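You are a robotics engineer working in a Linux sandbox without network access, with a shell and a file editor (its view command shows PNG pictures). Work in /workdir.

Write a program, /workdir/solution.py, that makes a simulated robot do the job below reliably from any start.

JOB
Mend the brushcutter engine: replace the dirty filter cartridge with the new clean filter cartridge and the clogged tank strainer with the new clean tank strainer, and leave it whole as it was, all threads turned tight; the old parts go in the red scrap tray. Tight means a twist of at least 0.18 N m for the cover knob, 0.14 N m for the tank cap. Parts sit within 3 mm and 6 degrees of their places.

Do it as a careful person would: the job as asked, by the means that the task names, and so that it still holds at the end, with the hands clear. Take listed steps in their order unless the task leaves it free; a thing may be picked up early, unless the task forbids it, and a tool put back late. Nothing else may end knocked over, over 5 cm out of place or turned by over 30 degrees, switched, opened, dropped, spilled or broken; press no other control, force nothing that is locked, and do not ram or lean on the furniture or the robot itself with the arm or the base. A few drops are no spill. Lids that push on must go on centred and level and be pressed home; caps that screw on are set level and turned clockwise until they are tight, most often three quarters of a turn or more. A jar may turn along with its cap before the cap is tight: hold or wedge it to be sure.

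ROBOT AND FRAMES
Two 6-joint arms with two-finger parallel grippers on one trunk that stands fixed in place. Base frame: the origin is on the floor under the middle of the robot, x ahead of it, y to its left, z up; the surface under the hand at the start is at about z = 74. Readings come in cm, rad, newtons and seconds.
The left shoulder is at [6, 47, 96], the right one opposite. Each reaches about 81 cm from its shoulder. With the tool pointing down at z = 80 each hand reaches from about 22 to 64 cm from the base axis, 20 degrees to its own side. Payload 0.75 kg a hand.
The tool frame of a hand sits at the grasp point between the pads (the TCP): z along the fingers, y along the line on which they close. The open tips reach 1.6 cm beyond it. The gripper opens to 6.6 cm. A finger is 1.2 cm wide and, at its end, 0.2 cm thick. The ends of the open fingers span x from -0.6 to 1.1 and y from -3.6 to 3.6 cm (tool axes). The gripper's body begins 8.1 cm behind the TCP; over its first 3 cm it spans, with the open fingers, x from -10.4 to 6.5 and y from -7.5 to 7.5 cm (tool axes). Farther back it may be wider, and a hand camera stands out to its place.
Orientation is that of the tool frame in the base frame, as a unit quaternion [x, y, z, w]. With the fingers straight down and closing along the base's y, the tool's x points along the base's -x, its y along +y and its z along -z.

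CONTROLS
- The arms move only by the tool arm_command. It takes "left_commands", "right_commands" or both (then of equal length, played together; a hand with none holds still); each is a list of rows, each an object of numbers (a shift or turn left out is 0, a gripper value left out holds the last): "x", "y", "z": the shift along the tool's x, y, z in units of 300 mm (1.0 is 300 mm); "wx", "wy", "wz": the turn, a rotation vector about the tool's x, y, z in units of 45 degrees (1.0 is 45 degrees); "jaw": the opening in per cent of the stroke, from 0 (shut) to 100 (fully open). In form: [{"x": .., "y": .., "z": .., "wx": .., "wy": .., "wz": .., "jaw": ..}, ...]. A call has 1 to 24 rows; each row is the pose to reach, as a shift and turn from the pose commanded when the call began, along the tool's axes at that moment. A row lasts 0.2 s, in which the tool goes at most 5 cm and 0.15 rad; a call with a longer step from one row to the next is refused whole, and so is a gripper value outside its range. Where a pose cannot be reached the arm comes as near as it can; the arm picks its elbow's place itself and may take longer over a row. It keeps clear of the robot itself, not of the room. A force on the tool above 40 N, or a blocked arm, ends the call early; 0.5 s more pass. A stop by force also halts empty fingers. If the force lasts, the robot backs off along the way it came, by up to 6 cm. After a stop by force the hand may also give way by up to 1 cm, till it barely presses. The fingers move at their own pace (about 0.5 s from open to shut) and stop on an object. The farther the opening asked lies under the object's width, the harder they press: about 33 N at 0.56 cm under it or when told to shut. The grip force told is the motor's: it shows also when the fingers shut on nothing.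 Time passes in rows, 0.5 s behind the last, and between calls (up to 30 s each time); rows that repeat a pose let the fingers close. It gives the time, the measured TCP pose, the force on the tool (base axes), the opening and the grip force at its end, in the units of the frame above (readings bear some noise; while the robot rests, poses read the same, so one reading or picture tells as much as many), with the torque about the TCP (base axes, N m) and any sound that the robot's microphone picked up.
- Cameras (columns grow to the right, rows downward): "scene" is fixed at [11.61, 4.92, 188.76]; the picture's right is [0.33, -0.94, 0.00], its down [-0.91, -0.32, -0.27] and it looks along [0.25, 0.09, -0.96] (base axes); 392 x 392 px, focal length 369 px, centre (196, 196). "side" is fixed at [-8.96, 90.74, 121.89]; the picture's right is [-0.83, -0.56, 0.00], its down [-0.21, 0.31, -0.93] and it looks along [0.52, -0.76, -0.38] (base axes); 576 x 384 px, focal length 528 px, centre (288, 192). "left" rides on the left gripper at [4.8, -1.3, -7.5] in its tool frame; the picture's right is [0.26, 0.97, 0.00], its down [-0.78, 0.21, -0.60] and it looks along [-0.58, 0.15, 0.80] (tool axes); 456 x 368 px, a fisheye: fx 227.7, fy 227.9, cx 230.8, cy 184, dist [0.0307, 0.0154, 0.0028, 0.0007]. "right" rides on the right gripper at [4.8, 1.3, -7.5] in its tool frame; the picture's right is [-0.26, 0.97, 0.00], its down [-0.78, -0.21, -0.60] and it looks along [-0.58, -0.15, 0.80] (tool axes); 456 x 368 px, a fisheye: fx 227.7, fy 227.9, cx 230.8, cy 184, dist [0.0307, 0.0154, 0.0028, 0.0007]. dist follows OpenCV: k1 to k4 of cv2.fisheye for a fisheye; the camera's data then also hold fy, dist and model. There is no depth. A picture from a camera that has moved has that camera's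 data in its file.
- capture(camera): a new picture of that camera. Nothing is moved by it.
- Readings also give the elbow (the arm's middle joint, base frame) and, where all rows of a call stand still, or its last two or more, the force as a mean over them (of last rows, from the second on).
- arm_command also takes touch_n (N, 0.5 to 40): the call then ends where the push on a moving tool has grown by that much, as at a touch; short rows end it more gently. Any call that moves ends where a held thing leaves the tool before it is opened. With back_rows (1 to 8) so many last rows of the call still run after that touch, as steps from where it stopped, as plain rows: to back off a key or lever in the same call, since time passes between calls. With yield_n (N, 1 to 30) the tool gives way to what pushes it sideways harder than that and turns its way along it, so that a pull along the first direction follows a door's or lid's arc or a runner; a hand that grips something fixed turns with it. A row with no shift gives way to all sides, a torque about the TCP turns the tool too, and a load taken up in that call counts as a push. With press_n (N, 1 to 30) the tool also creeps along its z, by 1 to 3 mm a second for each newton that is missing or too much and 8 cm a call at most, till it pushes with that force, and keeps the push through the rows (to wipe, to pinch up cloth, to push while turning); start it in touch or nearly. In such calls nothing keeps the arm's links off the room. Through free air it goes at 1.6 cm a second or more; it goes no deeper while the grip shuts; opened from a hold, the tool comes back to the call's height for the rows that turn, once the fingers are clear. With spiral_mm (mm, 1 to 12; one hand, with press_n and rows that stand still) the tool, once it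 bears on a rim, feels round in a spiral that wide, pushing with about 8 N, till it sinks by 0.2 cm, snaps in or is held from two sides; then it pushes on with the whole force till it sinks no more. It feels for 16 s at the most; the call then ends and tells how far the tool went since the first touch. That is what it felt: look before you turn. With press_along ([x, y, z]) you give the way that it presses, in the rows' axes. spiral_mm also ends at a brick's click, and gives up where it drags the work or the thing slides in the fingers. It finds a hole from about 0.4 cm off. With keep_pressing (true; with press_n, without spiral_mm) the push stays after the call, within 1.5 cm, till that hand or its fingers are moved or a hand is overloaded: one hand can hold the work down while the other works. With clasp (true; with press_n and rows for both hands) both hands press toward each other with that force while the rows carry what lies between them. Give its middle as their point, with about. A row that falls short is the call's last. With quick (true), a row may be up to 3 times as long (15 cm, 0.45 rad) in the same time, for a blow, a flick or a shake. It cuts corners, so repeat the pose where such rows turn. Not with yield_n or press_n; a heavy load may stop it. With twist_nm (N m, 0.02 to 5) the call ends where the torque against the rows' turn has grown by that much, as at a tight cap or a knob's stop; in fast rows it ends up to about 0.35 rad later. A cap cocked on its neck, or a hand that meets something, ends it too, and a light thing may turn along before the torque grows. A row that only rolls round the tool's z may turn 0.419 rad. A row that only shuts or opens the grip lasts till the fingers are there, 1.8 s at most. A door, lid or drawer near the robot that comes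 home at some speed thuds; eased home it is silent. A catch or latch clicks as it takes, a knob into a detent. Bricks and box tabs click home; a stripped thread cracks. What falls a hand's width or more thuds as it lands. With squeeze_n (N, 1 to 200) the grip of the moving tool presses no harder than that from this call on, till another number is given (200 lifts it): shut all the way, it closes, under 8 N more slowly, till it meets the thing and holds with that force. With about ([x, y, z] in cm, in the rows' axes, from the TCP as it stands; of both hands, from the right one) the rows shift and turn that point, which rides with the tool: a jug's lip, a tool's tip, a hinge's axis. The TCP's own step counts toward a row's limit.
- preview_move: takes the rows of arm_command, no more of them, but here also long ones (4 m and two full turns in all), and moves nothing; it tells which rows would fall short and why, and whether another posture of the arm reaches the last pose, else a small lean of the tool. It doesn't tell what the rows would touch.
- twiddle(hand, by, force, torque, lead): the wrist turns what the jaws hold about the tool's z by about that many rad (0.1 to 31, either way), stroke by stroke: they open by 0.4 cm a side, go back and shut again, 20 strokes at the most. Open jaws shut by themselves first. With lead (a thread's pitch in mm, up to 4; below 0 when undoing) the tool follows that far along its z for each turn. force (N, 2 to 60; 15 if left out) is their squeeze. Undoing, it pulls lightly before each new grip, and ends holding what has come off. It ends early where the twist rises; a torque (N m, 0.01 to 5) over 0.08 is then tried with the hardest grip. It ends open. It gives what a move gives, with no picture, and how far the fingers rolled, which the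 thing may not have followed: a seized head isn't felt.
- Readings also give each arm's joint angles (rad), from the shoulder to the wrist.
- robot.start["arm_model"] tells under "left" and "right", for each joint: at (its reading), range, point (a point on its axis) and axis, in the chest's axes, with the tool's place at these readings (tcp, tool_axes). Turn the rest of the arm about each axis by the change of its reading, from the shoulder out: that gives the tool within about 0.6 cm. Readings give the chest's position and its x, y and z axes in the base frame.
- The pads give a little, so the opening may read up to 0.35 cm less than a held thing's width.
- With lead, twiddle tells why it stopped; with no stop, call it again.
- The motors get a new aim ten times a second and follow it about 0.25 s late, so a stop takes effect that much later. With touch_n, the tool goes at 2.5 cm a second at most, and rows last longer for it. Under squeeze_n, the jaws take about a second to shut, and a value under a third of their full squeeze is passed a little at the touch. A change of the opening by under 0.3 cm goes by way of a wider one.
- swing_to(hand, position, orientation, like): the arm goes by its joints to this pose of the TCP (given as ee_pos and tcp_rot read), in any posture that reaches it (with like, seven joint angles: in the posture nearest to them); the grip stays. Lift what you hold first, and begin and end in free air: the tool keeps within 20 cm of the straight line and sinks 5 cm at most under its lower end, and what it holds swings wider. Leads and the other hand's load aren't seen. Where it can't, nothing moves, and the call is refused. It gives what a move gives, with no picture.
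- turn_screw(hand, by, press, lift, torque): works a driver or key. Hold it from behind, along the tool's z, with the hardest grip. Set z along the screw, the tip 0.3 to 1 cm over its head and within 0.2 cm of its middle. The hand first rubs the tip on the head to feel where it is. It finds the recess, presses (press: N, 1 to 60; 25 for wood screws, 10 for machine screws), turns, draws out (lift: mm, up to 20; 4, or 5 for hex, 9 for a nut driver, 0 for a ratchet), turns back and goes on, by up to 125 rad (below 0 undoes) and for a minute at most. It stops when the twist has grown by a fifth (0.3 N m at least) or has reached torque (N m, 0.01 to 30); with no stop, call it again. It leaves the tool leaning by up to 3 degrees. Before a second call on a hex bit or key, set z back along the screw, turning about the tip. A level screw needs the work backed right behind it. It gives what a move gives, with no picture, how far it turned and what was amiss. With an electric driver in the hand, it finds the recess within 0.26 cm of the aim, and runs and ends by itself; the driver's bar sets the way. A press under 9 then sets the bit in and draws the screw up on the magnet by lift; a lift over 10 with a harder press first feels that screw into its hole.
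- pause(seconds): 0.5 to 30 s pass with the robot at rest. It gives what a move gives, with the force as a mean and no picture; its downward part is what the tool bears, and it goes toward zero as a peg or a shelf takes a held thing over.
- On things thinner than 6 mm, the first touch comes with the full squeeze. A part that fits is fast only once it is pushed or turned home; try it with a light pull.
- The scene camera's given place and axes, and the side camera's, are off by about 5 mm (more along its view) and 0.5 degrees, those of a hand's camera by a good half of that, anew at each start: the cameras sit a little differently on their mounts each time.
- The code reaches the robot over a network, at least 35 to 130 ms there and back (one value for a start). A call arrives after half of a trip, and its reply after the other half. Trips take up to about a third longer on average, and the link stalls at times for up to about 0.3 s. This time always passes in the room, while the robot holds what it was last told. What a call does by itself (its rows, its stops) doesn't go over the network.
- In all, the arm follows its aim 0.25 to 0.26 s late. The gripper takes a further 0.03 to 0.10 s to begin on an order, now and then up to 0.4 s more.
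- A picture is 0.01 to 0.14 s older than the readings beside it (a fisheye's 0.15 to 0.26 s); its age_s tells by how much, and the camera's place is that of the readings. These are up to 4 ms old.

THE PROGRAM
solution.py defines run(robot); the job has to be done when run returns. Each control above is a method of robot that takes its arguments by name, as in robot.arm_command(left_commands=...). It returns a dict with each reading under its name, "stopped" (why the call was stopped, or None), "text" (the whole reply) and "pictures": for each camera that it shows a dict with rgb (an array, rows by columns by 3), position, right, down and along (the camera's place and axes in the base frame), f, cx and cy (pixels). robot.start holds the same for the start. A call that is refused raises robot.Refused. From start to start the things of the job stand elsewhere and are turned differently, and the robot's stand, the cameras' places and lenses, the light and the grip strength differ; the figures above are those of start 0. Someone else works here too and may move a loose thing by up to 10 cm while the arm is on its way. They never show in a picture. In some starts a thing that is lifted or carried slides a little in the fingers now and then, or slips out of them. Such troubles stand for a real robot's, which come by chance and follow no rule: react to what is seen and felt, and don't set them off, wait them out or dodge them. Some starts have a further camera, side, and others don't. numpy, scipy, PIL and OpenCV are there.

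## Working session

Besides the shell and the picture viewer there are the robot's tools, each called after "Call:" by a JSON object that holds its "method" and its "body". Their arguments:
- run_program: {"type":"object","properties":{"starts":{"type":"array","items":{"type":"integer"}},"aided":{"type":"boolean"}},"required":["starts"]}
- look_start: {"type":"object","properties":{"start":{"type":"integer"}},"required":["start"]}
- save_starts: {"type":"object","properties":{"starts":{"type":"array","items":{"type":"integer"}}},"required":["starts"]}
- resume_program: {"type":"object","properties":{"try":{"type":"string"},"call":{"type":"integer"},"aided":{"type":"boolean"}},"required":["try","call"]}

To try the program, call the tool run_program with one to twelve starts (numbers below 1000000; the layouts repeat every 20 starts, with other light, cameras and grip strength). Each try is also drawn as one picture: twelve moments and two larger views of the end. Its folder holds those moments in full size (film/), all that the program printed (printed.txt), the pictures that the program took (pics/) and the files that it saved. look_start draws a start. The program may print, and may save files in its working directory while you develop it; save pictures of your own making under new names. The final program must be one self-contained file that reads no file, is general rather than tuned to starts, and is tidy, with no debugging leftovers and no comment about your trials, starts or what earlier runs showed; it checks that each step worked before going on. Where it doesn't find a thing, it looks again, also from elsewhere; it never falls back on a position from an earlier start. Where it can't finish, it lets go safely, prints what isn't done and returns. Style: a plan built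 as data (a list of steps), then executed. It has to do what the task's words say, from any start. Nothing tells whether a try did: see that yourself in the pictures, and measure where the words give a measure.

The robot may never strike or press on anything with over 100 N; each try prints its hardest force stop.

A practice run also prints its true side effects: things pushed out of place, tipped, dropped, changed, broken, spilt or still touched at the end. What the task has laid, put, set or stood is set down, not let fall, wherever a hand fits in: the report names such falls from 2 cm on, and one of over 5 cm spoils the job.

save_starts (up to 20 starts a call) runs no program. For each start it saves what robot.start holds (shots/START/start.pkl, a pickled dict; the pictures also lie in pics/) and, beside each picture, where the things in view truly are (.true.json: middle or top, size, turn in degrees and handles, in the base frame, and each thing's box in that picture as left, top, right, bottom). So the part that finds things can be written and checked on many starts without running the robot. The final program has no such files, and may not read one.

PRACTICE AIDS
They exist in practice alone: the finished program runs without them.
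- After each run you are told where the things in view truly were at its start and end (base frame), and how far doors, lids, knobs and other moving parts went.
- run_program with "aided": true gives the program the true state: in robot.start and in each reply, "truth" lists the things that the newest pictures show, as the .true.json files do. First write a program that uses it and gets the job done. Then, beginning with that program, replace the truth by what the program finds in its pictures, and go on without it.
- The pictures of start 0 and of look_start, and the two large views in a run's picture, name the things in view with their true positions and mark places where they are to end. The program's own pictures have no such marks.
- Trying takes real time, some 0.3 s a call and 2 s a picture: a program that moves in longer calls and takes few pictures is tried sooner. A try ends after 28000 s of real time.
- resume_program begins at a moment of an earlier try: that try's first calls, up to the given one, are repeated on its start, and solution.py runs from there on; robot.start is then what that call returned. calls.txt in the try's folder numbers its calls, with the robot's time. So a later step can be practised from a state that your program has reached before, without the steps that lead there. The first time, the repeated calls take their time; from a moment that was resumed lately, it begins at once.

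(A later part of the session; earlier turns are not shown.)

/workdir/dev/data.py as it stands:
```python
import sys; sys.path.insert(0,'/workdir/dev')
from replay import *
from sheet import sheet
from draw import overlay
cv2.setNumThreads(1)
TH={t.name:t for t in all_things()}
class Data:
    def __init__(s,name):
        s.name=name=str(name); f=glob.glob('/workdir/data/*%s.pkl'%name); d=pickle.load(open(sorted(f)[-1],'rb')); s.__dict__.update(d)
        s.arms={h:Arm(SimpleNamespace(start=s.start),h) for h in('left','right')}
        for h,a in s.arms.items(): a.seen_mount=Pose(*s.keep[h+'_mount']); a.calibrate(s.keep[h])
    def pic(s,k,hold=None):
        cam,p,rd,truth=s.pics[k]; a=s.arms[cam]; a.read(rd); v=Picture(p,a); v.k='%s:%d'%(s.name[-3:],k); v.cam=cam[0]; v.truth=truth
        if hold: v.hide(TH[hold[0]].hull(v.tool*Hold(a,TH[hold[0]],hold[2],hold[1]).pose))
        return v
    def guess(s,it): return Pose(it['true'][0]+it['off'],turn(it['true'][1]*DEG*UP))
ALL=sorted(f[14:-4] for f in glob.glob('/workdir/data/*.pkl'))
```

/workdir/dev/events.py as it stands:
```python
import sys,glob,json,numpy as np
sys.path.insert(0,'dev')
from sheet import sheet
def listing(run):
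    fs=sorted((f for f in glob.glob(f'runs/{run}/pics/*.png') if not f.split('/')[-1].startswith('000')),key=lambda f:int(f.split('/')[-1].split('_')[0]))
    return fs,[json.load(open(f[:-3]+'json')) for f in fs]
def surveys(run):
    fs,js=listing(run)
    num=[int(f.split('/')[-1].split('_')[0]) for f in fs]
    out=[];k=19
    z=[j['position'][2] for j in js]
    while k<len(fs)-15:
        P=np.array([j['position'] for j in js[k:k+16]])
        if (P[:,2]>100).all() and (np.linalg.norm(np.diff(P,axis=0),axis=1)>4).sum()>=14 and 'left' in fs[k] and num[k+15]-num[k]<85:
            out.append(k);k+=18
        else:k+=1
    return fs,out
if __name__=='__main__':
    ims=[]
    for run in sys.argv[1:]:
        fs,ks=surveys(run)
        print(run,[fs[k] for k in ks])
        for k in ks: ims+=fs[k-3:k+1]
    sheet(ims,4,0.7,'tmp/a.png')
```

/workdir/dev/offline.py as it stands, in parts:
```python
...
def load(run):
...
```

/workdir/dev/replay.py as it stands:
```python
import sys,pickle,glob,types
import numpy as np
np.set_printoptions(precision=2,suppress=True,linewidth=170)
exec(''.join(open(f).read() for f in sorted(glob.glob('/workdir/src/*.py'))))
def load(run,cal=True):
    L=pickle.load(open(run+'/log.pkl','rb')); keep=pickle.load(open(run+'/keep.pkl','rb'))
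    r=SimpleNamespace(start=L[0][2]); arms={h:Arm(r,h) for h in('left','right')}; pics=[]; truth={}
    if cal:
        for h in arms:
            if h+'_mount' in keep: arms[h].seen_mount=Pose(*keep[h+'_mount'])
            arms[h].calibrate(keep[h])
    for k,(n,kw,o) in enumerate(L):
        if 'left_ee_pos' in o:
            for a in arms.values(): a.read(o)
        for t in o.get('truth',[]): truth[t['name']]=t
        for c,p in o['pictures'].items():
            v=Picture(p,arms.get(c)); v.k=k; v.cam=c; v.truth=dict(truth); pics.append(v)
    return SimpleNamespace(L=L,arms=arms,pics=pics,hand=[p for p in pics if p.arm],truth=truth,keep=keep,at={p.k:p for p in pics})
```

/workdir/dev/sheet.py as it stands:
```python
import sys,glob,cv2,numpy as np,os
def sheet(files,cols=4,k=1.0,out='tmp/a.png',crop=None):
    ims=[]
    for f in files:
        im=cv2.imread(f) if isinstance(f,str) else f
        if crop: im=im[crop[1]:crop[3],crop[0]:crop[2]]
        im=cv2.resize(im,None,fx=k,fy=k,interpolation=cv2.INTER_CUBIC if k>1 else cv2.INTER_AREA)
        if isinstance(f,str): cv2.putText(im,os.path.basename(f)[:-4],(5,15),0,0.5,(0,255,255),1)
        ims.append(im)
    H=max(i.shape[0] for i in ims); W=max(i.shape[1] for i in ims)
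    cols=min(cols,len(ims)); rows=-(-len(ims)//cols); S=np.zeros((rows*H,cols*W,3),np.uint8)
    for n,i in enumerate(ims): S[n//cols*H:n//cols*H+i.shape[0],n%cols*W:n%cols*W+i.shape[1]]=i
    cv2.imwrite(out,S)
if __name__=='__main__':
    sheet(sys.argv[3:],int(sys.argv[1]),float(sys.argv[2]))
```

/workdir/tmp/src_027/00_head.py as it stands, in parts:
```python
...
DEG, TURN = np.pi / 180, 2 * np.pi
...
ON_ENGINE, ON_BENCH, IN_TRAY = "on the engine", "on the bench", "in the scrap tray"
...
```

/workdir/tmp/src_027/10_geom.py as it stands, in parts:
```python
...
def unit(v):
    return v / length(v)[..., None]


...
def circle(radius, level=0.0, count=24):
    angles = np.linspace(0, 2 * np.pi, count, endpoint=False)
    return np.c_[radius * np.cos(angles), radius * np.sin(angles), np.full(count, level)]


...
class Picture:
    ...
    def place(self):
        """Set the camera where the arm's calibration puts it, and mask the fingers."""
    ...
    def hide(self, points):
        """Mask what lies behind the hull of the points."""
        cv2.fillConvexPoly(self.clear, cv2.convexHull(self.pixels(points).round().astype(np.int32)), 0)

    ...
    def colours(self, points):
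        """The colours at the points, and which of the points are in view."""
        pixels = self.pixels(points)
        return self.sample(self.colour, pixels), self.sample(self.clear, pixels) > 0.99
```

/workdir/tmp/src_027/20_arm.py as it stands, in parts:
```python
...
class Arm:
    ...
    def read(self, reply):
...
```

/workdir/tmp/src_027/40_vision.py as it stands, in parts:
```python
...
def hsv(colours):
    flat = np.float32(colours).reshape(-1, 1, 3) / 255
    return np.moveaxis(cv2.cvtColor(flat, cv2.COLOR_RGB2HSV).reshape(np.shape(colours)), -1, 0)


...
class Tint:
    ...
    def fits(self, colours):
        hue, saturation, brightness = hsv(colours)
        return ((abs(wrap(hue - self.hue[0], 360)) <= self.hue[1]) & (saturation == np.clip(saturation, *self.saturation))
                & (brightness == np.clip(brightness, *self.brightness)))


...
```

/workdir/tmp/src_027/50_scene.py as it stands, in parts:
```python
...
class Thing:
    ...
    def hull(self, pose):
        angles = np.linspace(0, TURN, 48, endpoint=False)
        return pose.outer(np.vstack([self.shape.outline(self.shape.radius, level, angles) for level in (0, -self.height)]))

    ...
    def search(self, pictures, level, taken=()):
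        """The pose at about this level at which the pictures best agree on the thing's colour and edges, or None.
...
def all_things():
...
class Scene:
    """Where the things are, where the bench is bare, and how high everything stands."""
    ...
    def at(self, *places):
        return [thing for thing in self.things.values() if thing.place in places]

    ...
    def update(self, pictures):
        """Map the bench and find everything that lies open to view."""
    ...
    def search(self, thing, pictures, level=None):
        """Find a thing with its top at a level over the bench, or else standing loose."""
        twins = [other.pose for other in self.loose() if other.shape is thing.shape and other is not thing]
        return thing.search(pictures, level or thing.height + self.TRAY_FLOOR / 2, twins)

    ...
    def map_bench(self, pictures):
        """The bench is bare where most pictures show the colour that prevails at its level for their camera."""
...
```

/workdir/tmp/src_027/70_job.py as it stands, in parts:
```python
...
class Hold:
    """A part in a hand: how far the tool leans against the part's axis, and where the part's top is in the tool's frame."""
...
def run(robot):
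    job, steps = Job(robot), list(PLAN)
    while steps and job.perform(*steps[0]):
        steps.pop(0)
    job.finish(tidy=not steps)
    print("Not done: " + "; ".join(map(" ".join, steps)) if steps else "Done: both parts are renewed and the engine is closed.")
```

Call:
{"method": "run_program", "body": {"starts": [247,248,249,250,252,254,258,259,262,266,275,277], "aided": false}}

```text
start 247: the program ran to its end; ended at 1401 s after 765 calls; force stops 0; side effects: none; picture: runs/028_start247/film.png
truly, at the start (base frame, cm): brushcutter engine middle [34.3, 12.4, 83.1], turned -94.0 degrees; clean filter cartridge middle [48.5, 22.5, 75.7], turned -90.0 degrees; clean tank strainer middle [50.3, 33.5, 76.1], turned -117.0 degrees; filter cover middle [33.6, 2.4, 86.5], turned -94.0 degrees; cover knob middle [33.6, 2.4, 90.5], turned -94.0 degrees; tank cap middle [33.6, 23.0, 84.1], turned -94.0 degrees; engine scrap top [41.6, -17.5, 74.4], turned -90.0 degrees; red scrap tray middle [41.6, -17.5, 75.5], turned -90.0 degrees; service parts tray middle [33.5, 40.4, 74.6], turned -105.0 degrees
truly, at the end (base frame, cm): brushcutter engine middle [34.0, 12.4, 83.1], turned -96.0 degrees; clean filter cartridge middle [33.0, 2.5, 85.8], turned -129.0 degrees; clean tank strainer middle [33.6, 22.9, 82.9], turned -161.0 degrees; filter cover middle [33.0, 2.4, 86.5], turned -93.0 degrees; cover knob middle [33.0, 2.4, 90.5], turned 14.0 degrees; tank cap middle [33.5, 23.0, 84.1], turned -130.0 degrees; dirty filter cartridge middle [38.9, -14.8, 76.1], turned -132.0 degrees; clogged tank strainer middle [44.8, -20.1, 76.5], turned -139.0 degrees; engine scrap top [41.6, -17.5, 74.4], turned -90.0 degrees; service parts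 tray middle [33.5, 40.4, 74.6], turned -105.0 degrees
Done: both parts are renewed and the engine is closed.

start 248: the program ran to its end; ended at 2233 s after 1251 calls; force stops 0; side effects: none; picture: runs/028_start248/film.png
truly, at the start (base frame, cm): brushcutter engine middle [46.7, 11.8, 83.1], turned -60.0 degrees; clean filter cartridge middle [42.8, 34.9, 76.1], turned 143.0 degrees; clean tank strainer middle [58.6, 43.5, 76.1], turned -42.0 degrees; filter cover middle [51.6, 3.1, 86.5], turned -60.0 degrees; cover knob middle [51.6, 3.1, 90.5], turned -60.0 degrees; tank cap middle [40.2, 20.2, 84.1], turned -60.0 degrees; engine scrap top [56.6, -19.1, 74.4], turned -84.0 degrees; red scrap tray middle [56.6, -19.1, 75.5], turned -84.0 degrees
truly, at the end (base frame, cm): brushcutter engine middle [44.9, 11.5, 83.1], turned -67.0 degrees; clean filter cartridge middle [48.8, 2.3, 85.8], turned -168.0 degrees; clean tank strainer middle [39.5, 20.5, 82.9], turned -77.0 degrees; filter cover middle [48.8, 2.3, 86.5], turned -66.0 degrees; cover knob middle [48.8, 2.2, 90.5], turned -112.0 degrees; tank cap middle [39.4, 20.5, 84.1], turned -92.0 degrees; dirty filter cartridge middle [59.5, -15.7, 76.1], turned -95.0 degrees; clogged tank strainer middle [54.0, -22.3, 76.5], turned -72.0 degrees; engine scrap top [56.7, -19.1, 74.4], turned -84.0 degrees; service parts tray middle [45.3, 39.0, 74.6], turned -91.0 degrees
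take off cover knob: the spot for the cover knob isn't free
take off cover knob: the spot for the cover knob isn't free
Done: both parts are renewed and the engine is closed.

start 249: the program ran to its end; ended at 1870 s after 1031 calls; force stops 0; side effects: none; picture: runs/028_start249/film.png
truly, at the start (base frame, cm): brushcutter engine middle [48.1, 6.4, 83.1], turned -81.0 degrees; clean filter cartridge middle [41.5, 42.5, 76.1], turned 87.0 degrees; clean tank strainer middle [32.0, 23.3, 76.1], turned -174.0 degrees; filter cover middle [49.6, -3.5, 86.5], turned -81.0 degrees; cover knob middle [49.6, -3.5, 90.5], turned -81.0 degrees; tank cap middle [45.1, 16.5, 84.1], turned -81.0 degrees; engine scrap top [39.3, -22.8, 74.4], turned -112.0 degrees; service parts tray middle [37.6, 38.0, 74.6], turned -77.0 degrees
truly, at the end (base frame, cm): brushcutter engine middle [48.1, 6.0, 83.1], turned -82.0 degrees; clean filter cartridge middle [49.4, -3.8, 85.8], turned 54.0 degrees; clean tank strainer middle [45.2, 16.2, 82.9], turned 171.0 degrees; filter cover middle [49.5, -3.8, 86.5], turned -71.0 degrees; cover knob middle [49.5, -3.9, 90.5], turned -87.0 degrees; tank cap middle [45.1, 16.2, 84.1], turned -122.0 degrees; dirty filter cartridge middle [41.0, -26.5, 76.1], turned -117.0 degrees; clogged tank strainer middle [37.7, -19.1, 76.5], turned 5.0 degrees; engine scrap top [39.3, -22.7, 74.4], turned -112.0 degrees; service parts tray middle [37.6, 38.0, 74.6], turned -77.0 degrees; red scrap tray middle [39.3, -22.7, 75.5], turned -112.0 degrees
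Done: both parts are renewed and the engine is closed.

start 250: the program ran to its end; ended at 1750 s after 944 calls; force stops 0; side effects: none; picture: runs/028_start250/film.png
truly, at the start (base frame, cm): brushcutter engine middle [41.9, 7.5, 83.1], turned -83.0 degrees; clean filter cartridge middle [30.2, 31.8, 75.7], turned -130.0 degrees; clean tank strainer middle [34.4, 43.7, 76.1], turned 56.0 degrees; filter cover middle [43.0, -2.4, 86.5], turned -83.0 degrees; cover knob middle [43.0, -2.4, 90.5], turned -83.0 degrees; tank cap middle [39.1, 17.8, 84.1], turned -83.0 degrees; engine scrap top [47.8, -21.4, 74.4], turned -84.0 degrees; red scrap tray middle [47.8, -21.4, 75.5], turned -84.0 degrees; service parts tray middle [41.3, 33.8, 74.6], turned -88.0 degrees
truly, at the end (base frame, cm): brushcutter engine middle [41.8, 7.1, 83.1], turned -84.0 degrees; clean filter cartridge middle [42.9, -2.9, 85.8], turned -132.0 degrees; clean tank strainer middle [39.2, 17.3, 82.9], turned 10.0 degrees; filter cover middle [42.9, -2.8, 86.5], turned -61.0 degrees; cover knob middle [42.9, -2.9, 90.5], turned -101.0 degrees; tank cap middle [39.2, 17.4, 84.1], turned -107.0 degrees; dirty filter cartridge middle [44.8, -18.9, 76.1], turned -138.0 degrees; clogged tank strainer middle [51.1, -23.8, 76.5], turned -83.0 degrees; engine scrap top [47.8, -21.4, 74.4], turned -84.0 degrees; service parts tray middle [41.3, 33.8, 74.6], turned -88.0 degrees
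take off filter cover: the filter cover doesn't go down
Done: both parts are renewed and the engine is closed.

start 252: the program ran to its end; ended at 1909 s after 987 calls; force stops 0; side effects: none; picture: runs/028_start252/film.png
truly, at the start (base frame, cm): brushcutter engine middle [46.1, 11.4, 83.1], turned -98.0 degrees; clean filter cartridge middle [44.9, 44.5, 76.1], turned -64.0 degrees; clean tank strainer middle [57.8, 35.1, 76.1], turned -177.0 degrees; filter cover middle [44.8, 1.5, 86.5], turned -98.0 degrees; cover knob middle [44.8, 1.5, 90.5], turned -98.0 degrees; tank cap middle [46.0, 22.0, 84.1], turned -98.0 degrees; engine scrap top [48.3, -19.3, 74.4], turned -73.0 degrees; red scrap tray middle [48.3, -19.3, 75.5], turned -73.0 degrees; service parts tray middle [43.8, 41.7, 74.6], turned -112.0 degrees
truly, at the end (base frame, cm): brushcutter engine middle [44.9, 11.3, 83.1], turned -102.0 degrees; clean filter cartridge middle [42.8, 1.5, 85.8], turned -35.0 degrees; clean tank strainer middle [45.7, 21.8, 82.9], turned -176.0 degrees; filter cover middle [42.8, 1.5, 86.5], turned -109.0 degrees; cover knob middle [42.8, 1.5, 90.5], turned -161.0 degrees; tank cap middle [45.7, 21.9, 84.1], turned -131.0 degrees; dirty filter cartridge middle [45.0, -17.2, 76.1], turned -83.0 degrees; clogged tank strainer middle [52.1, -21.2, 76.5], turned -180.0 degrees; engine scrap top [48.3, -19.3, 74.4], turned -73.0 degrees; service parts tray middle [43.8, 41.7, 74.6], turned -112.0 degrees
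Done: both parts are renewed and the engine is closed.

start 254: the program ran to its end; ended at 1723 s after 996 calls; force stops 0; side effects: none; picture: runs/028_start254/film.png
truly, at the start (base frame, cm): brushcutter engine middle [44.1, 7.2, 83.1], turned -68.0 degrees; clean filter cartridge middle [55.9, 31.7, 75.7], turned -54.0 degrees; clean tank strainer middle [35.1, 39.8, 76.5], turned -114.0 degrees; filter cover middle [47.8, -2.1, 86.5], turned -68.0 degrees; cover knob middle [47.8, -2.1, 90.5], turned -68.0 degrees; tank cap middle [38.8, 16.4, 84.1], turned -68.0 degrees; engine scrap top [44.1, -23.5, 74.4], turned -82.0 degrees; service parts tray middle [41.1, 35.2, 74.6], turned -83.0 degrees; red scrap tray middle [44.1, -23.5, 75.5], turned -82.0 degrees; engine service leaflet middle [73.1, 33.6, 87.3], turned -94.0 degrees
truly, at the end (base frame, cm): brushcutter engine middle [44.1, 6.6, 83.1], turned -69.0 degrees; clean filter cartridge middle [47.6, -2.7, 85.8], turned 18.0 degrees; clean tank strainer middle [39.0, 15.8, 82.9], turned -144.0 degrees; filter cover middle [47.6, -2.7, 86.5], turned -67.0 degrees; cover knob middle [47.6, -2.8, 90.5], turned -103.0 degrees; tank cap middle [39.0, 15.9, 84.1], turned -91.0 degrees; dirty filter cartridge middle [41.4, -20.9, 76.1], turned -95.0 degrees; clogged tank strainer middle [47.7, -25.8, 76.5], turned -84.0 degrees; engine scrap top [44.1, -23.5, 74.4], turned -82.0 degrees; service parts tray middle [41.1, 35.2, 74.6], turned -83.0 degrees; red scrap tray middle [44.1, -23.5, 75.5], turned -82.0 degrees
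Done: both parts are renewed and the engine is closed.

start 258: the program ran to its end; ended at 1481 s after 921 calls; force stops 0; side effects: none; picture: runs/028_start258/film.png
truly, at the start (base frame, cm): brushcutter engine middle [45.6, 7.9, 83.1], turned -82.0 degrees; clean filter cartridge middle [41.4, 35.3, 76.1], turned -83.0 degrees; clean tank strainer middle [55.8, 34.6, 76.1], turned -119.0 degrees; filter cover middle [47.0, -2.1, 86.5], turned -82.0 degrees; cover knob middle [47.0, -2.1, 90.5], turned -82.0 degrees; tank cap middle [42.7, 18.1, 84.1], turned -82.0 degrees; engine scrap top [47.1, -23.2, 74.4], turned -119.0 degrees; red scrap tray middle [47.1, -23.2, 75.5], turned -119.0 degrees; service parts tray middle [38.2, 34.9, 74.6], turned -83.0 degrees
truly, at the end (base frame, cm): brushcutter engine middle [45.7, 7.6, 83.1], turned -82.0 degrees; clean filter cartridge middle [47.2, -2.2, 85.8], turned -70.0 degrees; clean tank strainer middle [42.9, 17.8, 82.9], turned -40.0 degrees; filter cover middle [47.1, -2.2, 86.5], turned -68.0 degrees; cover knob middle [47.1, -2.3, 90.5], turned -92.0 degrees; tank cap middle [42.8, 17.8, 84.1], turned -104.0 degrees; dirty filter cartridge middle [48.3, -26.7, 76.1], turned -115.0 degrees; clogged tank strainer middle [46.3, -19.3, 76.5], turned -63.0 degrees; engine scrap top [47.1, -23.2, 74.4], turned -119.0 degrees; service parts tray middle [38.2, 34.9, 74.6], turned -83.0 degrees; red scrap tray middle [47.1, -23.2, 75.5], turned -119.0 degrees
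Done: both parts are renewed and the engine is closed.

start 259: the program ran to its end; ended at 1501 s after 860 calls; force stops 0; side effects: none; picture: runs/028_start259/film.png
truly, at the start (base frame, cm): brushcutter engine middle [39.2, 6.5, 83.1], turned -98.0 degrees; clean filter cartridge middle [55.5, 18.7, 75.7], turned -83.0 degrees; clean tank strainer middle [29.6, 36.2, 76.1], turned 49.0 degrees; filter cover middle [37.9, -3.5, 86.5], turned -98.0 degrees; cover knob middle [37.9, -3.5, 90.5], turned -98.0 degrees; tank cap middle [39.1, 17.1, 84.1], turned -98.0 degrees; engine scrap top [45.2, -24.8, 74.4], turned -82.0 degrees; red scrap tray middle [45.2, -24.8, 75.5], turned -82.0 degrees; service parts tray middle [44.1, 37.9, 74.6], turned -85.0 degrees
truly, at the end (base frame, cm): brushcutter engine middle [39.2, 6.4, 83.1], turned -97.0 degrees; clean filter cartridge middle [37.9, -3.6, 85.8], turned -1.0 degrees; clean tank strainer middle [39.2, 17.0, 82.9], turned 17.0 degrees; filter cover middle [38.0, -3.5, 86.5], turned -101.0 degrees; cover knob middle [37.9, -3.5, 90.5], turned 130.0 degrees; tank cap middle [39.1, 17.0, 84.1], turned -120.0 degrees; dirty filter cartridge middle [41.9, -22.5, 76.1], turned -147.0 degrees; clogged tank strainer middle [48.2, -27.4, 76.5], turned -104.0 degrees; engine scrap top [45.2, -24.8, 74.4], turned -82.0 degrees; service parts tray middle [44.1, 37.9, 74.6], turned -85.0 degrees; red scrap tray middle [45.2, -24.8, 75.5], turned -82.0 degrees
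fit clean strainer: the clean strainer isn't where it was expected
Done: both parts are renewed and the engine is closed.

start 262: the program ran to its end; ended at 1830 s after 1019 calls; force stops 0; side effects: none; picture: runs/028_start262/film.png
truly, at the start (base frame, cm): brushcutter engine middle [47.1, 6.1, 83.1], turned -84.0 degrees; clean filter cartridge middle [31.3, 18.4, 75.7], turned 120.0 degrees; clean tank strainer middle [42.7, 43.2, 76.1], turned -178.0 degrees; filter cover middle [48.1, -3.9, 86.5], turned -84.0 degrees; cover knob middle [48.1, -3.9, 90.5], turned -84.0 degrees; tank cap middle [44.6, 16.4, 84.1], turned -84.0 degrees; engine scrap top [49.9, -23.3, 74.4], turned -64.0 degrees; service parts tray middle [44.9, 33.1, 74.6], turned -92.0 degrees; red scrap tray middle [49.9, -23.3, 75.5], turned -64.0 degrees
truly, at the end (base frame, cm): brushcutter engine middle [47.2, 5.7, 83.1], turned -84.0 degrees; clean filter cartridge middle [48.3, -4.1, 85.8], turned 153.0 degrees; clean tank strainer middle [44.7, 16.0, 82.9], turned 133.0 degrees; filter cover middle [48.3, -4.1, 86.5], turned -84.0 degrees; cover knob middle [48.3, -4.2, 90.5], turned -104.0 degrees; tank cap middle [44.7, 16.0, 84.1], turned -106.0 degrees; dirty filter cartridge middle [46.4, -22.0, 76.1], turned -101.0 degrees; clogged tank strainer middle [53.5, -24.4, 76.5], turned -104.0 degrees; engine scrap top [49.9, -23.3, 74.4], turned -64.0 degrees; service parts tray middle [44.9, 33.1, 74.6], turned -92.0 degrees
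fit clean cartridge: the clean cartridge doesn't go down
fit clean strainer: the clean strainer isn't where it was expected
Done: both parts are renewed and the engine is closed.

start 266: the program ran to its end; ended at 1744 s after 1027 calls; force stops 0; side effects: none; picture: runs/028_start266/film.png
truly, at the start (base frame, cm): brushcutter engine middle [45.4, 7.6, 83.1], turned -101.0 degrees; clean filter cartridge middle [47.3, 35.4, 76.1], turned -92.0 degrees; clean tank strainer middle [30.0, 28.8, 76.1], turned -66.0 degrees; filter cover middle [43.6, -2.2, 86.5], turned -101.0 degrees; cover knob middle [43.6, -2.2, 90.5], turned -101.0 degrees; tank cap middle [45.9, 18.2, 84.1], turned -101.0 degrees; engine scrap top [38.7, -22.9, 74.4], turned -83.0 degrees; service parts tray middle [44.0, 35.5, 74.6], turned -92.0 degrees
truly, at the end (base frame, cm): brushcutter engine middle [45.3, 7.0, 83.1], turned -101.0 degrees; clean filter cartridge middle [43.4, -2.9, 85.8], turned -46.0 degrees; clean tank strainer middle [45.8, 17.5, 82.9], turned -96.0 degrees; filter cover middle [43.5, -2.8, 86.5], turned -104.0 degrees; cover knob middle [43.5, -2.9, 90.5], turned -132.0 degrees; tank cap middle [45.8, 17.6, 84.1], turned 174.0 degrees; dirty filter cartridge middle [35.7, -20.3, 76.1], turned -139.0 degrees; clogged tank strainer middle [42.3, -25.4, 76.5], turned -100.0 degrees; engine scrap top [38.7, -22.9, 74.4], turned -83.0 degrees; service parts tray middle [44.0, 35.5, 74.6], turned -92.0 degrees; red scrap tray middle [38.7, -22.9, 75.5], turned -83.0 degrees
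fit filter cover: the filter cover isn't where it was expected
fit filter cover: the filter cover doesn't go down
Done: both parts are renewed and the engine is closed.

start 275: the program ran to its end; ended at 1791 s after 965 calls; force stops 0; side effects: none; picture: runs/028_start275/film.png
truly, at the start (base frame, cm): brushcutter engine middle [47.9, 8.1, 83.1], turned -95.0 degrees; clean filter cartridge middle [30.4, 19.7, 75.7], turned 98.0 degrees; clean tank strainer middle [54.0, 28.1, 76.1], turned -12.0 degrees; filter cover middle [47.0, -1.9, 86.5], turned -95.0 degrees; cover knob middle [47.0, -1.9, 90.5], turned -95.0 degrees; tank cap middle [47.4, 18.6, 84.1], turned -95.0 degrees; engine scrap top [44.6, -21.9, 74.4], turned -60.0 degrees; red scrap tray middle [44.6, -21.9, 75.5], turned -60.0 degrees; service parts tray middle [42.5, 34.0, 74.6], turned -90.0 degrees
truly, at the end (base frame, cm): brushcutter engine middle [48.0, 7.5, 83.1], turned -95.0 degrees; clean filter cartridge middle [47.2, -2.4, 85.8], turned 156.0 degrees; clean tank strainer middle [47.5, 18.1, 82.9], turned -55.0 degrees; filter cover middle [47.2, -2.3, 86.5], turned -86.0 degrees; cover knob middle [47.2, -2.4, 90.5], turned -120.0 degrees; tank cap middle [47.4, 18.1, 84.1], turned -134.0 degrees; dirty filter cartridge middle [45.7, -18.0, 76.1], turned -88.0 degrees; clogged tank strainer middle [43.6, -25.5, 76.5], turned -165.0 degrees; engine scrap top [44.6, -21.9, 74.4], turned -60.0 degrees; service parts tray middle [42.5, 34.0, 74.6], turned -90.0 degrees; red scrap tray middle [44.6, -21.9, 75.5], turned -60.0 degrees
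Done: both parts are renewed and the engine is closed.

start 277: the program ran to its end; ended at 1861 s after 1025 calls; force stops 0; side effects: none; picture: runs/028_start277/film.png
truly, at the start (base frame, cm): brushcutter engine middle [50.7, 11.0, 83.1], turned -99.0 degrees; clean filter cartridge middle [46.6, 37.7, 76.1], turned 111.0 degrees; clean tank strainer middle [40.8, 46.3, 76.5], turned 137.0 degrees; filter cover middle [49.2, 1.1, 86.5], turned -99.0 degrees; cover knob middle [49.2, 1.1, 90.5], turned -99.0 degrees; tank cap middle [50.9, 21.6, 84.1], turned -99.0 degrees; engine scrap top [52.7, -17.7, 74.4], turned -76.0 degrees; red scrap tray middle [52.7, -17.7, 75.5], turned -76.0 degrees
truly, at the end (base frame, cm): brushcutter engine middle [49.3, 10.9, 83.1], turned -104.0 degrees; clean filter cartridge middle [46.8, 1.2, 85.8], turned 94.0 degrees; clean tank strainer middle [50.5, 21.4, 82.9], turned 68.0 degrees; filter cover middle [46.8, 1.2, 86.5], turned -109.0 degrees; cover knob middle [46.8, 1.2, 90.5], turned -141.0 degrees; tank cap middle [50.4, 21.4, 84.1], turned -130.0 degrees; dirty filter cartridge middle [55.1, -14.1, 76.1], turned -148.0 degrees; clogged tank strainer middle [50.8, -20.9, 76.5], turned -155.0 degrees; engine scrap top [52.7, -17.7, 74.4], turned -76.0 degrees; service parts tray middle [45.2, 42.0, 74.6], turned -79.0 degrees
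Done: both parts are renewed and the engine is closed.
```

```bash
cd /workdir && python dev/events.py 028_start248 028_start259 028_start262 028_start266; tail -75 runs/028_start266/calls.txt | awk '{printf "%s:%s:%s ", $1,$2,substr($4,1,1)}'; python - <<'E'
import sys; sys.path.insert(0,'dev')
from events import *
for r in('028_start250','028_start262','028_start266'):
    fs,js=listing(r); print('\n',r)
    print(*['%s%s'%(f.split('/')[-1][:-4].replace('_left','L').replace('_right','R'),np.round(j['position']).astype(int).tolist()) for f,j in zip(fs,js) if 200<int(f.split('/')[-1].split('_')[0])<(330 if '250' in r else 620)and ('250' in r or int(f.split('/')[-1].split('_')[0])>380)])
E
```

```text
028_start248 ['runs/028_start248/pics/390_left.png', 'runs/028_start248/pics/466_left.png']
028_start259 ['runs/028_start259/pics/697_left.png']
028_start262 ['runs/028_start262/pics/866_left.png']
028_start266 ['runs/028_start266/pics/410_left.png']
953:1632.1:p 954:1632.2:c 955:1633.4:a 956:1634.6:a 957:1635.8:a 958:1637.2:a 959:1638.4:a 960:1639.6:a 961:1640.4:a 962:1641.2:a 963:1642.0:a 964:1642.8:a 965:1643.6:a 966:1644.4:a 967:1645.2:a 968:1646.0:a 969:1646.8:a 970:1647.8:a 971:1649.8:a 972:1651.0:p 973:1652.2:p 974:1653.3:p 975:1654.5:p 976:1654.6:c 977:1658.1:a 978:1659.2:p 979:1659.3:c 980:1661.0:a 981:1662.2:a 982:1663.4:a 983:1664.9:a 984:1665.7:a 985:1670.1:a 986:1675.3:a 987:1676.3:a 988:1680.9:a 989:1682.1:p 990:1682.2:c 991:1683.7:a 992:1684.9:a 993:1686.0:a 994:1687.5:a 995:1692.0:a 996:1696.4:a 997:1697.6:a 998:1702.2:a 999:1703.3:p 1000:1703.4:c 1001:1705.1:a 1002:1711.3:a 1003:1715.7:a 1004:1716.7:a 1005:1718.5:a 1006:1719.7:p 1007:1719.8:c 1008:1721.1:a 1009:1722.3:a 1010:1723.5:a 1011:1724.7:a 1012:1725.8:a 1013:1727.0:a 1014:1728.5:a 1015:1729.3:a 1016:1730.1:a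 1017:1730.9:a 1018:1731.7:a 1019:1732.5:a 1020:1733.5:a 1021:1735.3:a 1022:1736.6:p 1023:1737.8:p 1024:1739.0:p 1025:1740.1:p 1026:1740.2:c 1027:1743.6:a 
 028_start250
203R[36, -1, 98] 220R[36, -1, 98] 230R[36, -1, 98] 236R[36, -1, 98] 243R[36, -1, 98] 249R[36, -1, 98] 256R[36, -1, 98] 262R[36, -1, 98] 268R[36, -1, 98] 275R[36, -1, 98] 281R[36, -1, 98] 288R[36, -1, 98] 297R[43, -9, 100] 303R[28, -26, 87] 308R[25, -22, 84] 322R[25, -22, 86] 325R[37, -6, 100]

 028_start262
397R[27, 11, 82] 400R[45, -17, 99] 403R[49, -12, 97] 440R[49, -12, 99] 443R[45, -16, 98] 447R[49, -13, 97] 465R[49, -13, 94] 471R[26, -31, 90] 482R[26, -31, 88] 487R[35, -2, 105] 490R[42, -7, 104] 514R[42, -8, 100] 519R[24, -21, 85] 527R[24, -21, 83] 530R[38, -4, 101] 536R[42, -8, 99] 556R[41, -8, 101] 559R[49, -11, 100] 569R[49, -11, 96] 577R[49, -12, 96] 583R[49, -12, 96] 589R[49, -12, 96] 596R[49, -12, 96] 602R[49, -12, 96] 608R[49, -12, 96] 614R[49, -12, 96]

 028_start266
394L[34, -6, 95] 400R[49, -25, 90] 410L[21, 37, 114] 414L[41, 31, 108] 417L[41, 37, 108] 420L[33, 22, 103] 426L[21, 28, 114] 430L[35, 10, 105] 434L[33, 28, 107] 437L[42, 37, 107] 442L[39, 53, 108] 446L[22, 48, 114] 449R[49, -22, 103] 452R[42, -18, 104] 455R[42, -26, 104] 461R[28, -24, 116] 465R[30, -5, 107] 468R[38, -12, 107] 472R[36, -7, 103] 475R[22, -4, 111] 479R[41, -15, 107] 483R[35, -30, 112] 488R[21, -45, 114] 492R[56, -22, 89] 503R[56, -22, 87] 508R[31, -1, 104] 514R[37, -7, 103] 549R[38, -7, 104] 552R[30, -1, 104] 558R[37, -8, 102] 582R[37, -8, 98] 589R[50, -32, 85] 600R[50, -32, 84] 604R[34, -3, 101] 608R[38, -7, 100]
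```

View /workdir/tmp/a.png

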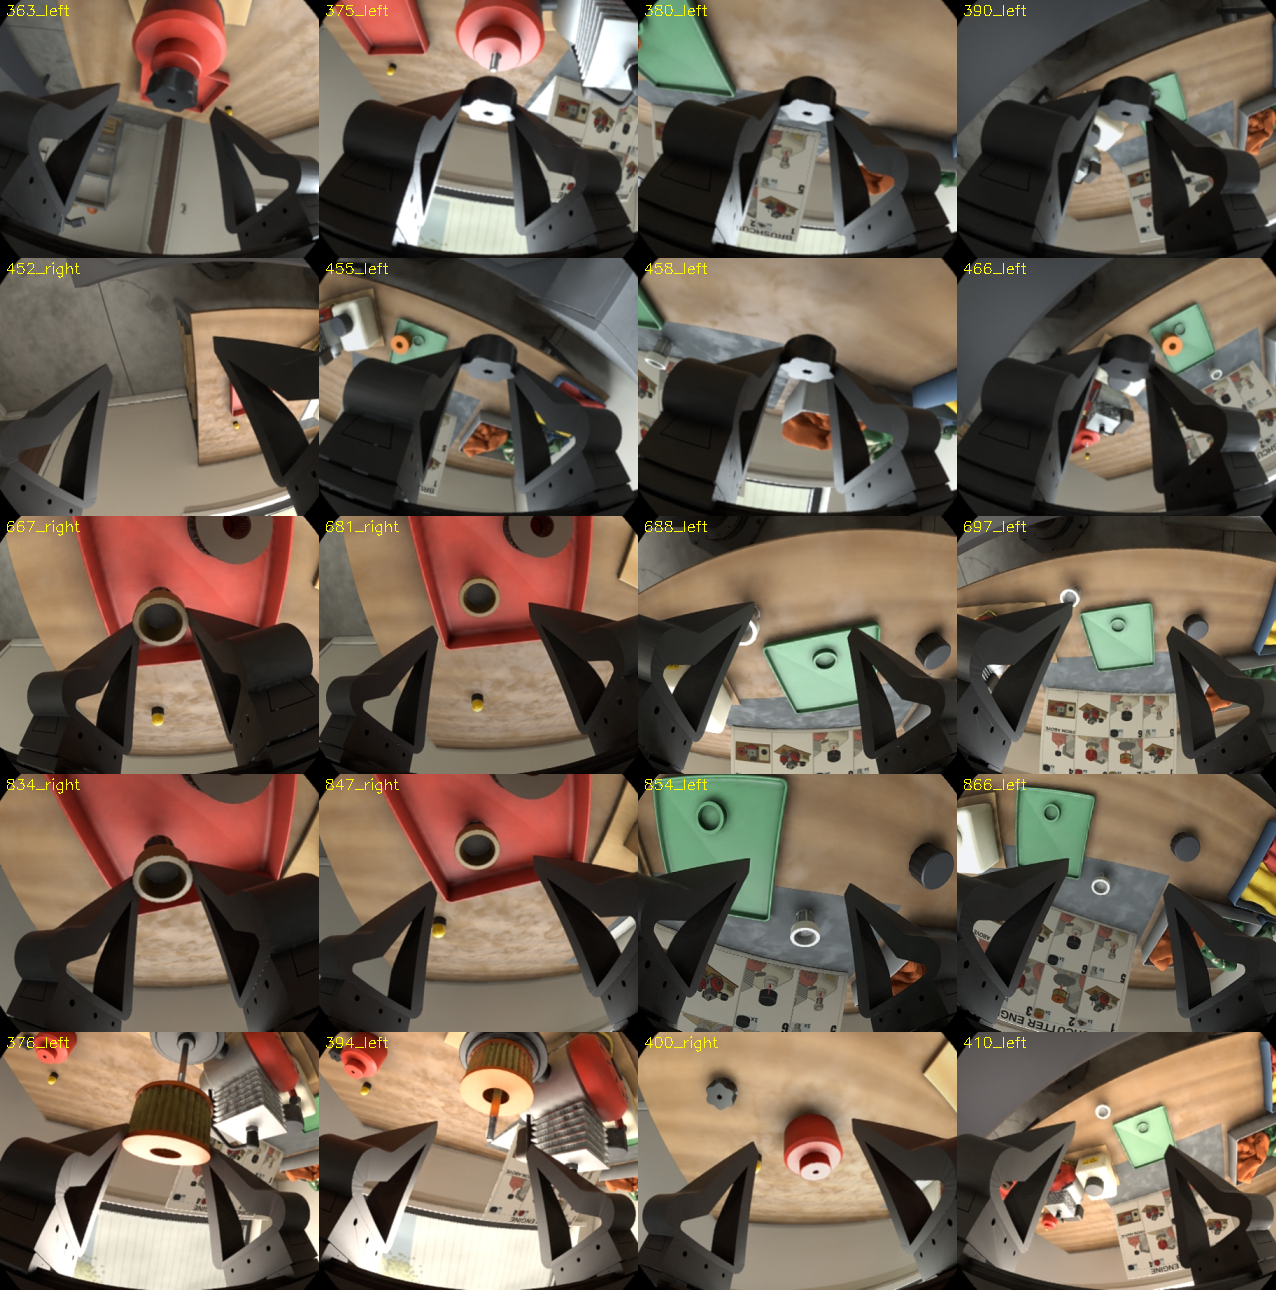

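Call:
{"method": "save_starts", "body": {"starts": [248,250,262,266]}}

```text
shots/248: start.pkl, pics/000_scene.true.json, pics/000_right.true.json, pics/000_left.true.json, pics/000_side.true.json
shots/250: start.pkl, pics/000_scene.true.json, pics/000_right.true.json, pics/000_left.true.json, pics/000_side.true.json
shots/262: start.pkl, pics/000_scene.true.json, pics/000_right.true.json, pics/000_left.true.json, pics/000_side.true.json
shots/266: start.pkl, pics/000_scene.true.json, pics/000_right.true.json, pics/000_left.true.json, pics/000_side.true.json
```

```bash
cd /workdir && python - <<'E'
import sys; sys.path.insert(0,'dev')
from events import *
n=lambda f:int(f.split('/')[-1].split('_')[0])
a=[f for f in listing('028_start250')[0] if n(f)>325][:8]
b=[f for f in listing('028_start262')[0] if n(f) in(403,440,447,465)]
c=[f for f in listing('028_start266')[0] if n(f) in(514,549,558,582)]
d=listing('028_start266')[0][-4:]
sheet(a+b+c+d,4,0.7,'tmp/a.png')
E
cat dev/shares.py | head -20; sed -n 300,375p runs/028_start250/calls.txt | awk '{printf "%s:%s:%s ", $1,$2,substr($4,1,1)}'
```

```text
"""Share of face points that fit the tint, at true finds."""
import sys,time,re; sys.path.insert(0,'/workdir/dev')
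from data import *
from multiprocessing import Pool
src=open('dev/mkdata.py').read(); exec(src[src.index('TN='):src.index('vec=')])
def job(n):
    d=Data(n); out=[]; S={}; done=set(); g=[it['off'] for it in d.items if it['kind']=='saw'][0]
    def add(t,p,po):
        c,s=p.colours(po.outer(t.shape.face))
        if s.any(): out.append((t.name,n[-3:],t.tint.fits(c[s]).mean(),bool(t.tint.fits(np.median(c[s],0)))))
    ps=[d.pic(q) for q in d.pics if q<=d.keep['nsurvey']]
    for name in ['cover knob','tank cap','clean cartridge','clean strainer','scrap tray']:
        t=TH[name]; G=Pose(*d.keep['things'][name])
        for p in ps:
            if length((p.tool.p-G.p)[:2])<28 and p.colours(G.outer(t.shape.points))[1].mean()>.5 and (po:=t.best_fit(p,[G])): add(t,p,po)
    for it in d.items:
        if it['kind']=='saw' and it['name'] in('filter cover','dirty cartridge','air box','clogged strainer','tank neck'): add(TH[it['name']],d.pic(it['k'],it['hold']),Pose(it['seen']))
    return out
if __name__=='__main__':
    O=sum(Pool(2).map(job,ALL),[])
300:645.2:p 301:645.4:c 302:646.6:a 303:647.9:a 304:649.2:a 305:650.1:a 306:651.2:a 307:652.0:a 308:652.8:a 309:653.7:a 310:654.5:a 311:656.0:a 312:657.8:p 313:659.1:p 314:660.3:p 315:661.5:p 316:661.6:c 317:665.8:a 318:667.0:p 319:667.1:c 320:669.3:a 321:670.5:p 322:671.7:p 323:672.9:p 324:674.2:p 325:674.3:c 326:675.6:a 327:676.8:a 328:678.1:a 329:678.9:a 330:679.8:a 331:680.7:a 332:681.5:a 333:682.5:a 334:684.4:a 335:685.6:p 336:686.9:p 337:688.1:p 338:689.4:p 339:689.5:c 340:694.1:a 341:697.4:a 342:698.6:p 343:699.9:p 344:701.1:p 345:702.3:p 346:702.5:c 347:706.3:a 348:709.5:a 349:712.8:a 350:714.2:a 351:715.7:a 352:720.8:a 353:722.0:p 354:723.2:p 355:724.5:p 356:725.7:p 357:725.9:c 358:730.2:a 359:731.6:p 360:732.8:p 361:734.1:p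 362:734.2:c 363:736.5:a 364:737.7:p 365:738.9:p 366:740.2:p 367:741.4:p 368:741.5:c 369:742.9:a 370:744.1:a 371:745.4:a 372:746.5:a 373:747.3:a 374:748.2:a 375:749.1:a 
```

View /workdir/tmp/a.png

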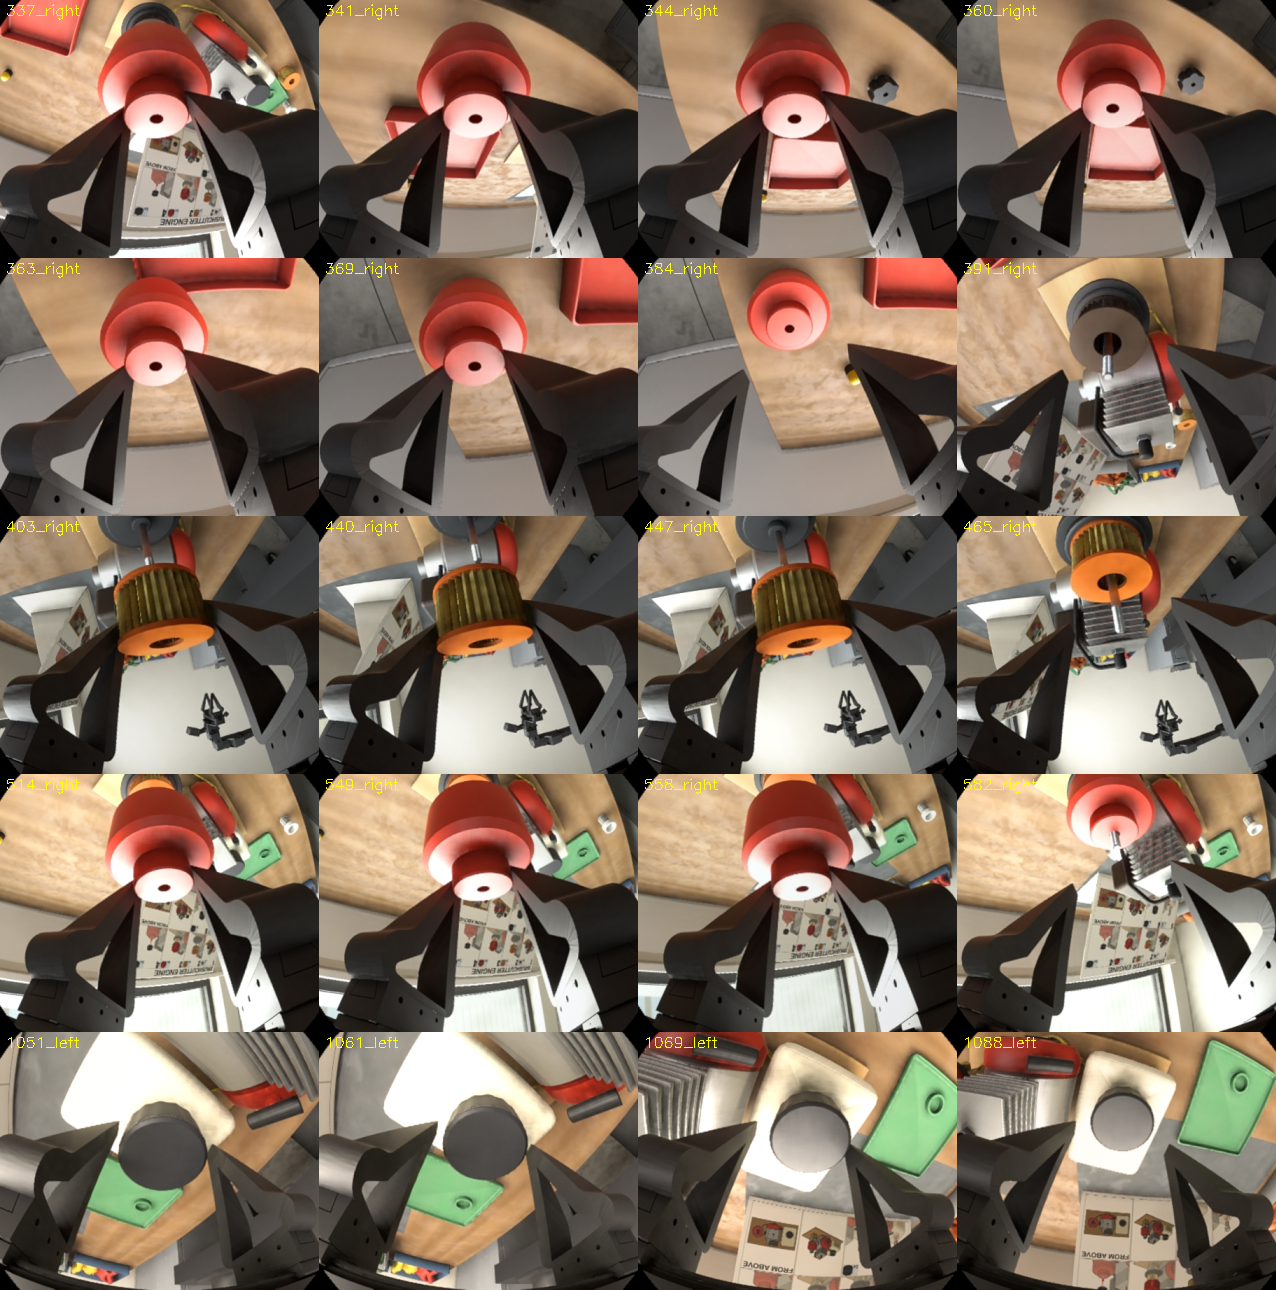

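```bash
cd /workdir && cat > tmp/t9.py <<'E'
exec(open('/workdir/dev/offline.py').read())
job,P=load('028_start248'); S=job.scene; S.update(list(P.values())[:18]); print({a.side:t for a,t in S.wood.items()})
for k in(380,458):
    p=P[k]
    for d in(-3,0,3):
        c=np.r_[p.tool.p[:2],74]+d*unit(p.tool.R[:,2]*(1,1,0)); patch=c+np.vstack([circle(r) for r in np.arange(.5,2.63,.5)])
        p.opening=3.15; p.place(); p.hide(S.things['cover knob'].hull(p.tool*Hold(p.arm,S.things['cover knob'],.6,np.array([.5,0,.7])).pose))
        col,seen=p.colours(patch)
        if seen.any(): print(k,c,seen.mean().round(2),*[np.percentile(v,[2,25,50,75,98]) for v in hsv(col[seen])])
E
python tmp/t9.py
cat > tmp/t10.py <<'E'
import sys,re,os; sys.path.insert(0,'/workdir/dev')
from replay import *
from multiprocessing import Pool
cv2.setNumThreads(1)
TH={t.name:t for t in all_things()}; vec=lambda s:np.array(s.split(),float)
def work(run):
    r=load(run); S=Scene(); S.map_bench([p for p in r.hand if 0<p.k<=r.keep['nsurvey']]); out=[]; site=None
    for l in open(run+'/dev.txt'):
        if m:=re.search(r' leg (\w+ \w+) .*? (on the \w+|in the scrap tray) \[(.*?)\]',l): part=TH[m[1]]; site=vec(m[3]) if m[2]==ON_BENCH else None; n=0
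        if site is not None and (m:=re.match(r'\[(\d+) .*hold \[(.*?)\] lean (\S+)',l)):
            n+=1
            if n==2:
                p=r.at[int(m[1])]; p.hide(part.hull(p.tool*Hold(p.arm,part,float(m[3])*DEG,vec(m[2])).pose))
                patch=site+np.vstack([circle(q,-part.height) for q in np.arange(.5,part.shape.radius+1,.5)])
                out.append(('free',run[-3:],p.k,part.name,S.wood[p.arm],*p.colours(patch)))
        if (m:=re.match(r'\[(\d+) .*saw (\w+ \w+) \[(.*?)\]',l)) and vec(m[3])[2]<80.5 and m[2]!='scrap tray':
            p=r.at[int(m[1])]; c=np.r_[vec(m[3])[:2],74]
            if S.wood[p.arm].fits(p.colours(c+circle(5))[0]).mean()>.4:
                for R in(1.63,3.63): out.append((m[2],run[-3:],p.k,R,S.wood[p.arm],*p.colours(c+np.vstack([circle(q) for q in np.arange(.5,R+1,.5)]))))
    return out
runs=[os.path.dirname(f) for f in sorted(glob.glob('/workdir/runs/0*/dev.txt')) if re.search('/0(14|20|21|25)_',f) and os.path.exists(f[:-7]+'log.pkl')]
O=sum(Pool(2).map(work,runs,1),[]); pickle.dump([(*o[:4],vars(o[4]),*o[5:]) for o in O],open('tmp/patches.pkl','wb')); print(len(O))
E
OMP_NUM_THREADS=1 python tmp/t10.py
```

```text
{'right': Tint(hue=(np.float32(29.821053), 12), saturation=(np.float32(0.23613356), np.float32(0.5461336)), brightness=(np.float32(0.3472235), 1), share=0.4), 'left': Tint(hue=(np.float32(32.81992), 12), saturation=(np.float32(0.21626465), np.float32(0.52626467)), brightness=(np.float32(0.3046875), 1), share=0.4)}
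380 [41.96 55.38 74.  ] 0.82 [30.09 31.08 31.76 32.5  34.25] [0.2  0.23 0.27 0.31 0.35] [0.55 0.57 0.59 0.62 0.66]
380 [44.93 54.95 74.  ] 0.98 [29.46 31.27 31.91 32.61 34.29] [0.17 0.19 0.21 0.24 0.32] [0.58 0.64 0.66 0.68 0.73]
380 [47.89 54.51 74.  ] 0.4 [29.89 32.1  33.48 33.91 34.72] [0.18 0.22 0.27 0.31 0.33] [0.61 0.66 0.67 0.69 0.73]
458 [44.11 62.83 74.  ] 0.82 [29.05 30.22 30.95 31.76 33.22] [0.19 0.22 0.24 0.28 0.32] [0.51 0.54 0.58 0.61 0.68]
458 [47.11 62.88 74.  ] 0.98 [29.84 31.09 31.94 32.61 33.63] [0.17 0.19 0.2  0.23 0.28] [0.58 0.67 0.7  0.73 0.75]
458 [50.11 62.94 74.  ] 0.37 [29.92 30.68 31.41 32.35 32.9 ] [0.15 0.17 0.19 0.21 0.27] [0.66 0.7  0.71 0.73 0.75]
851
```

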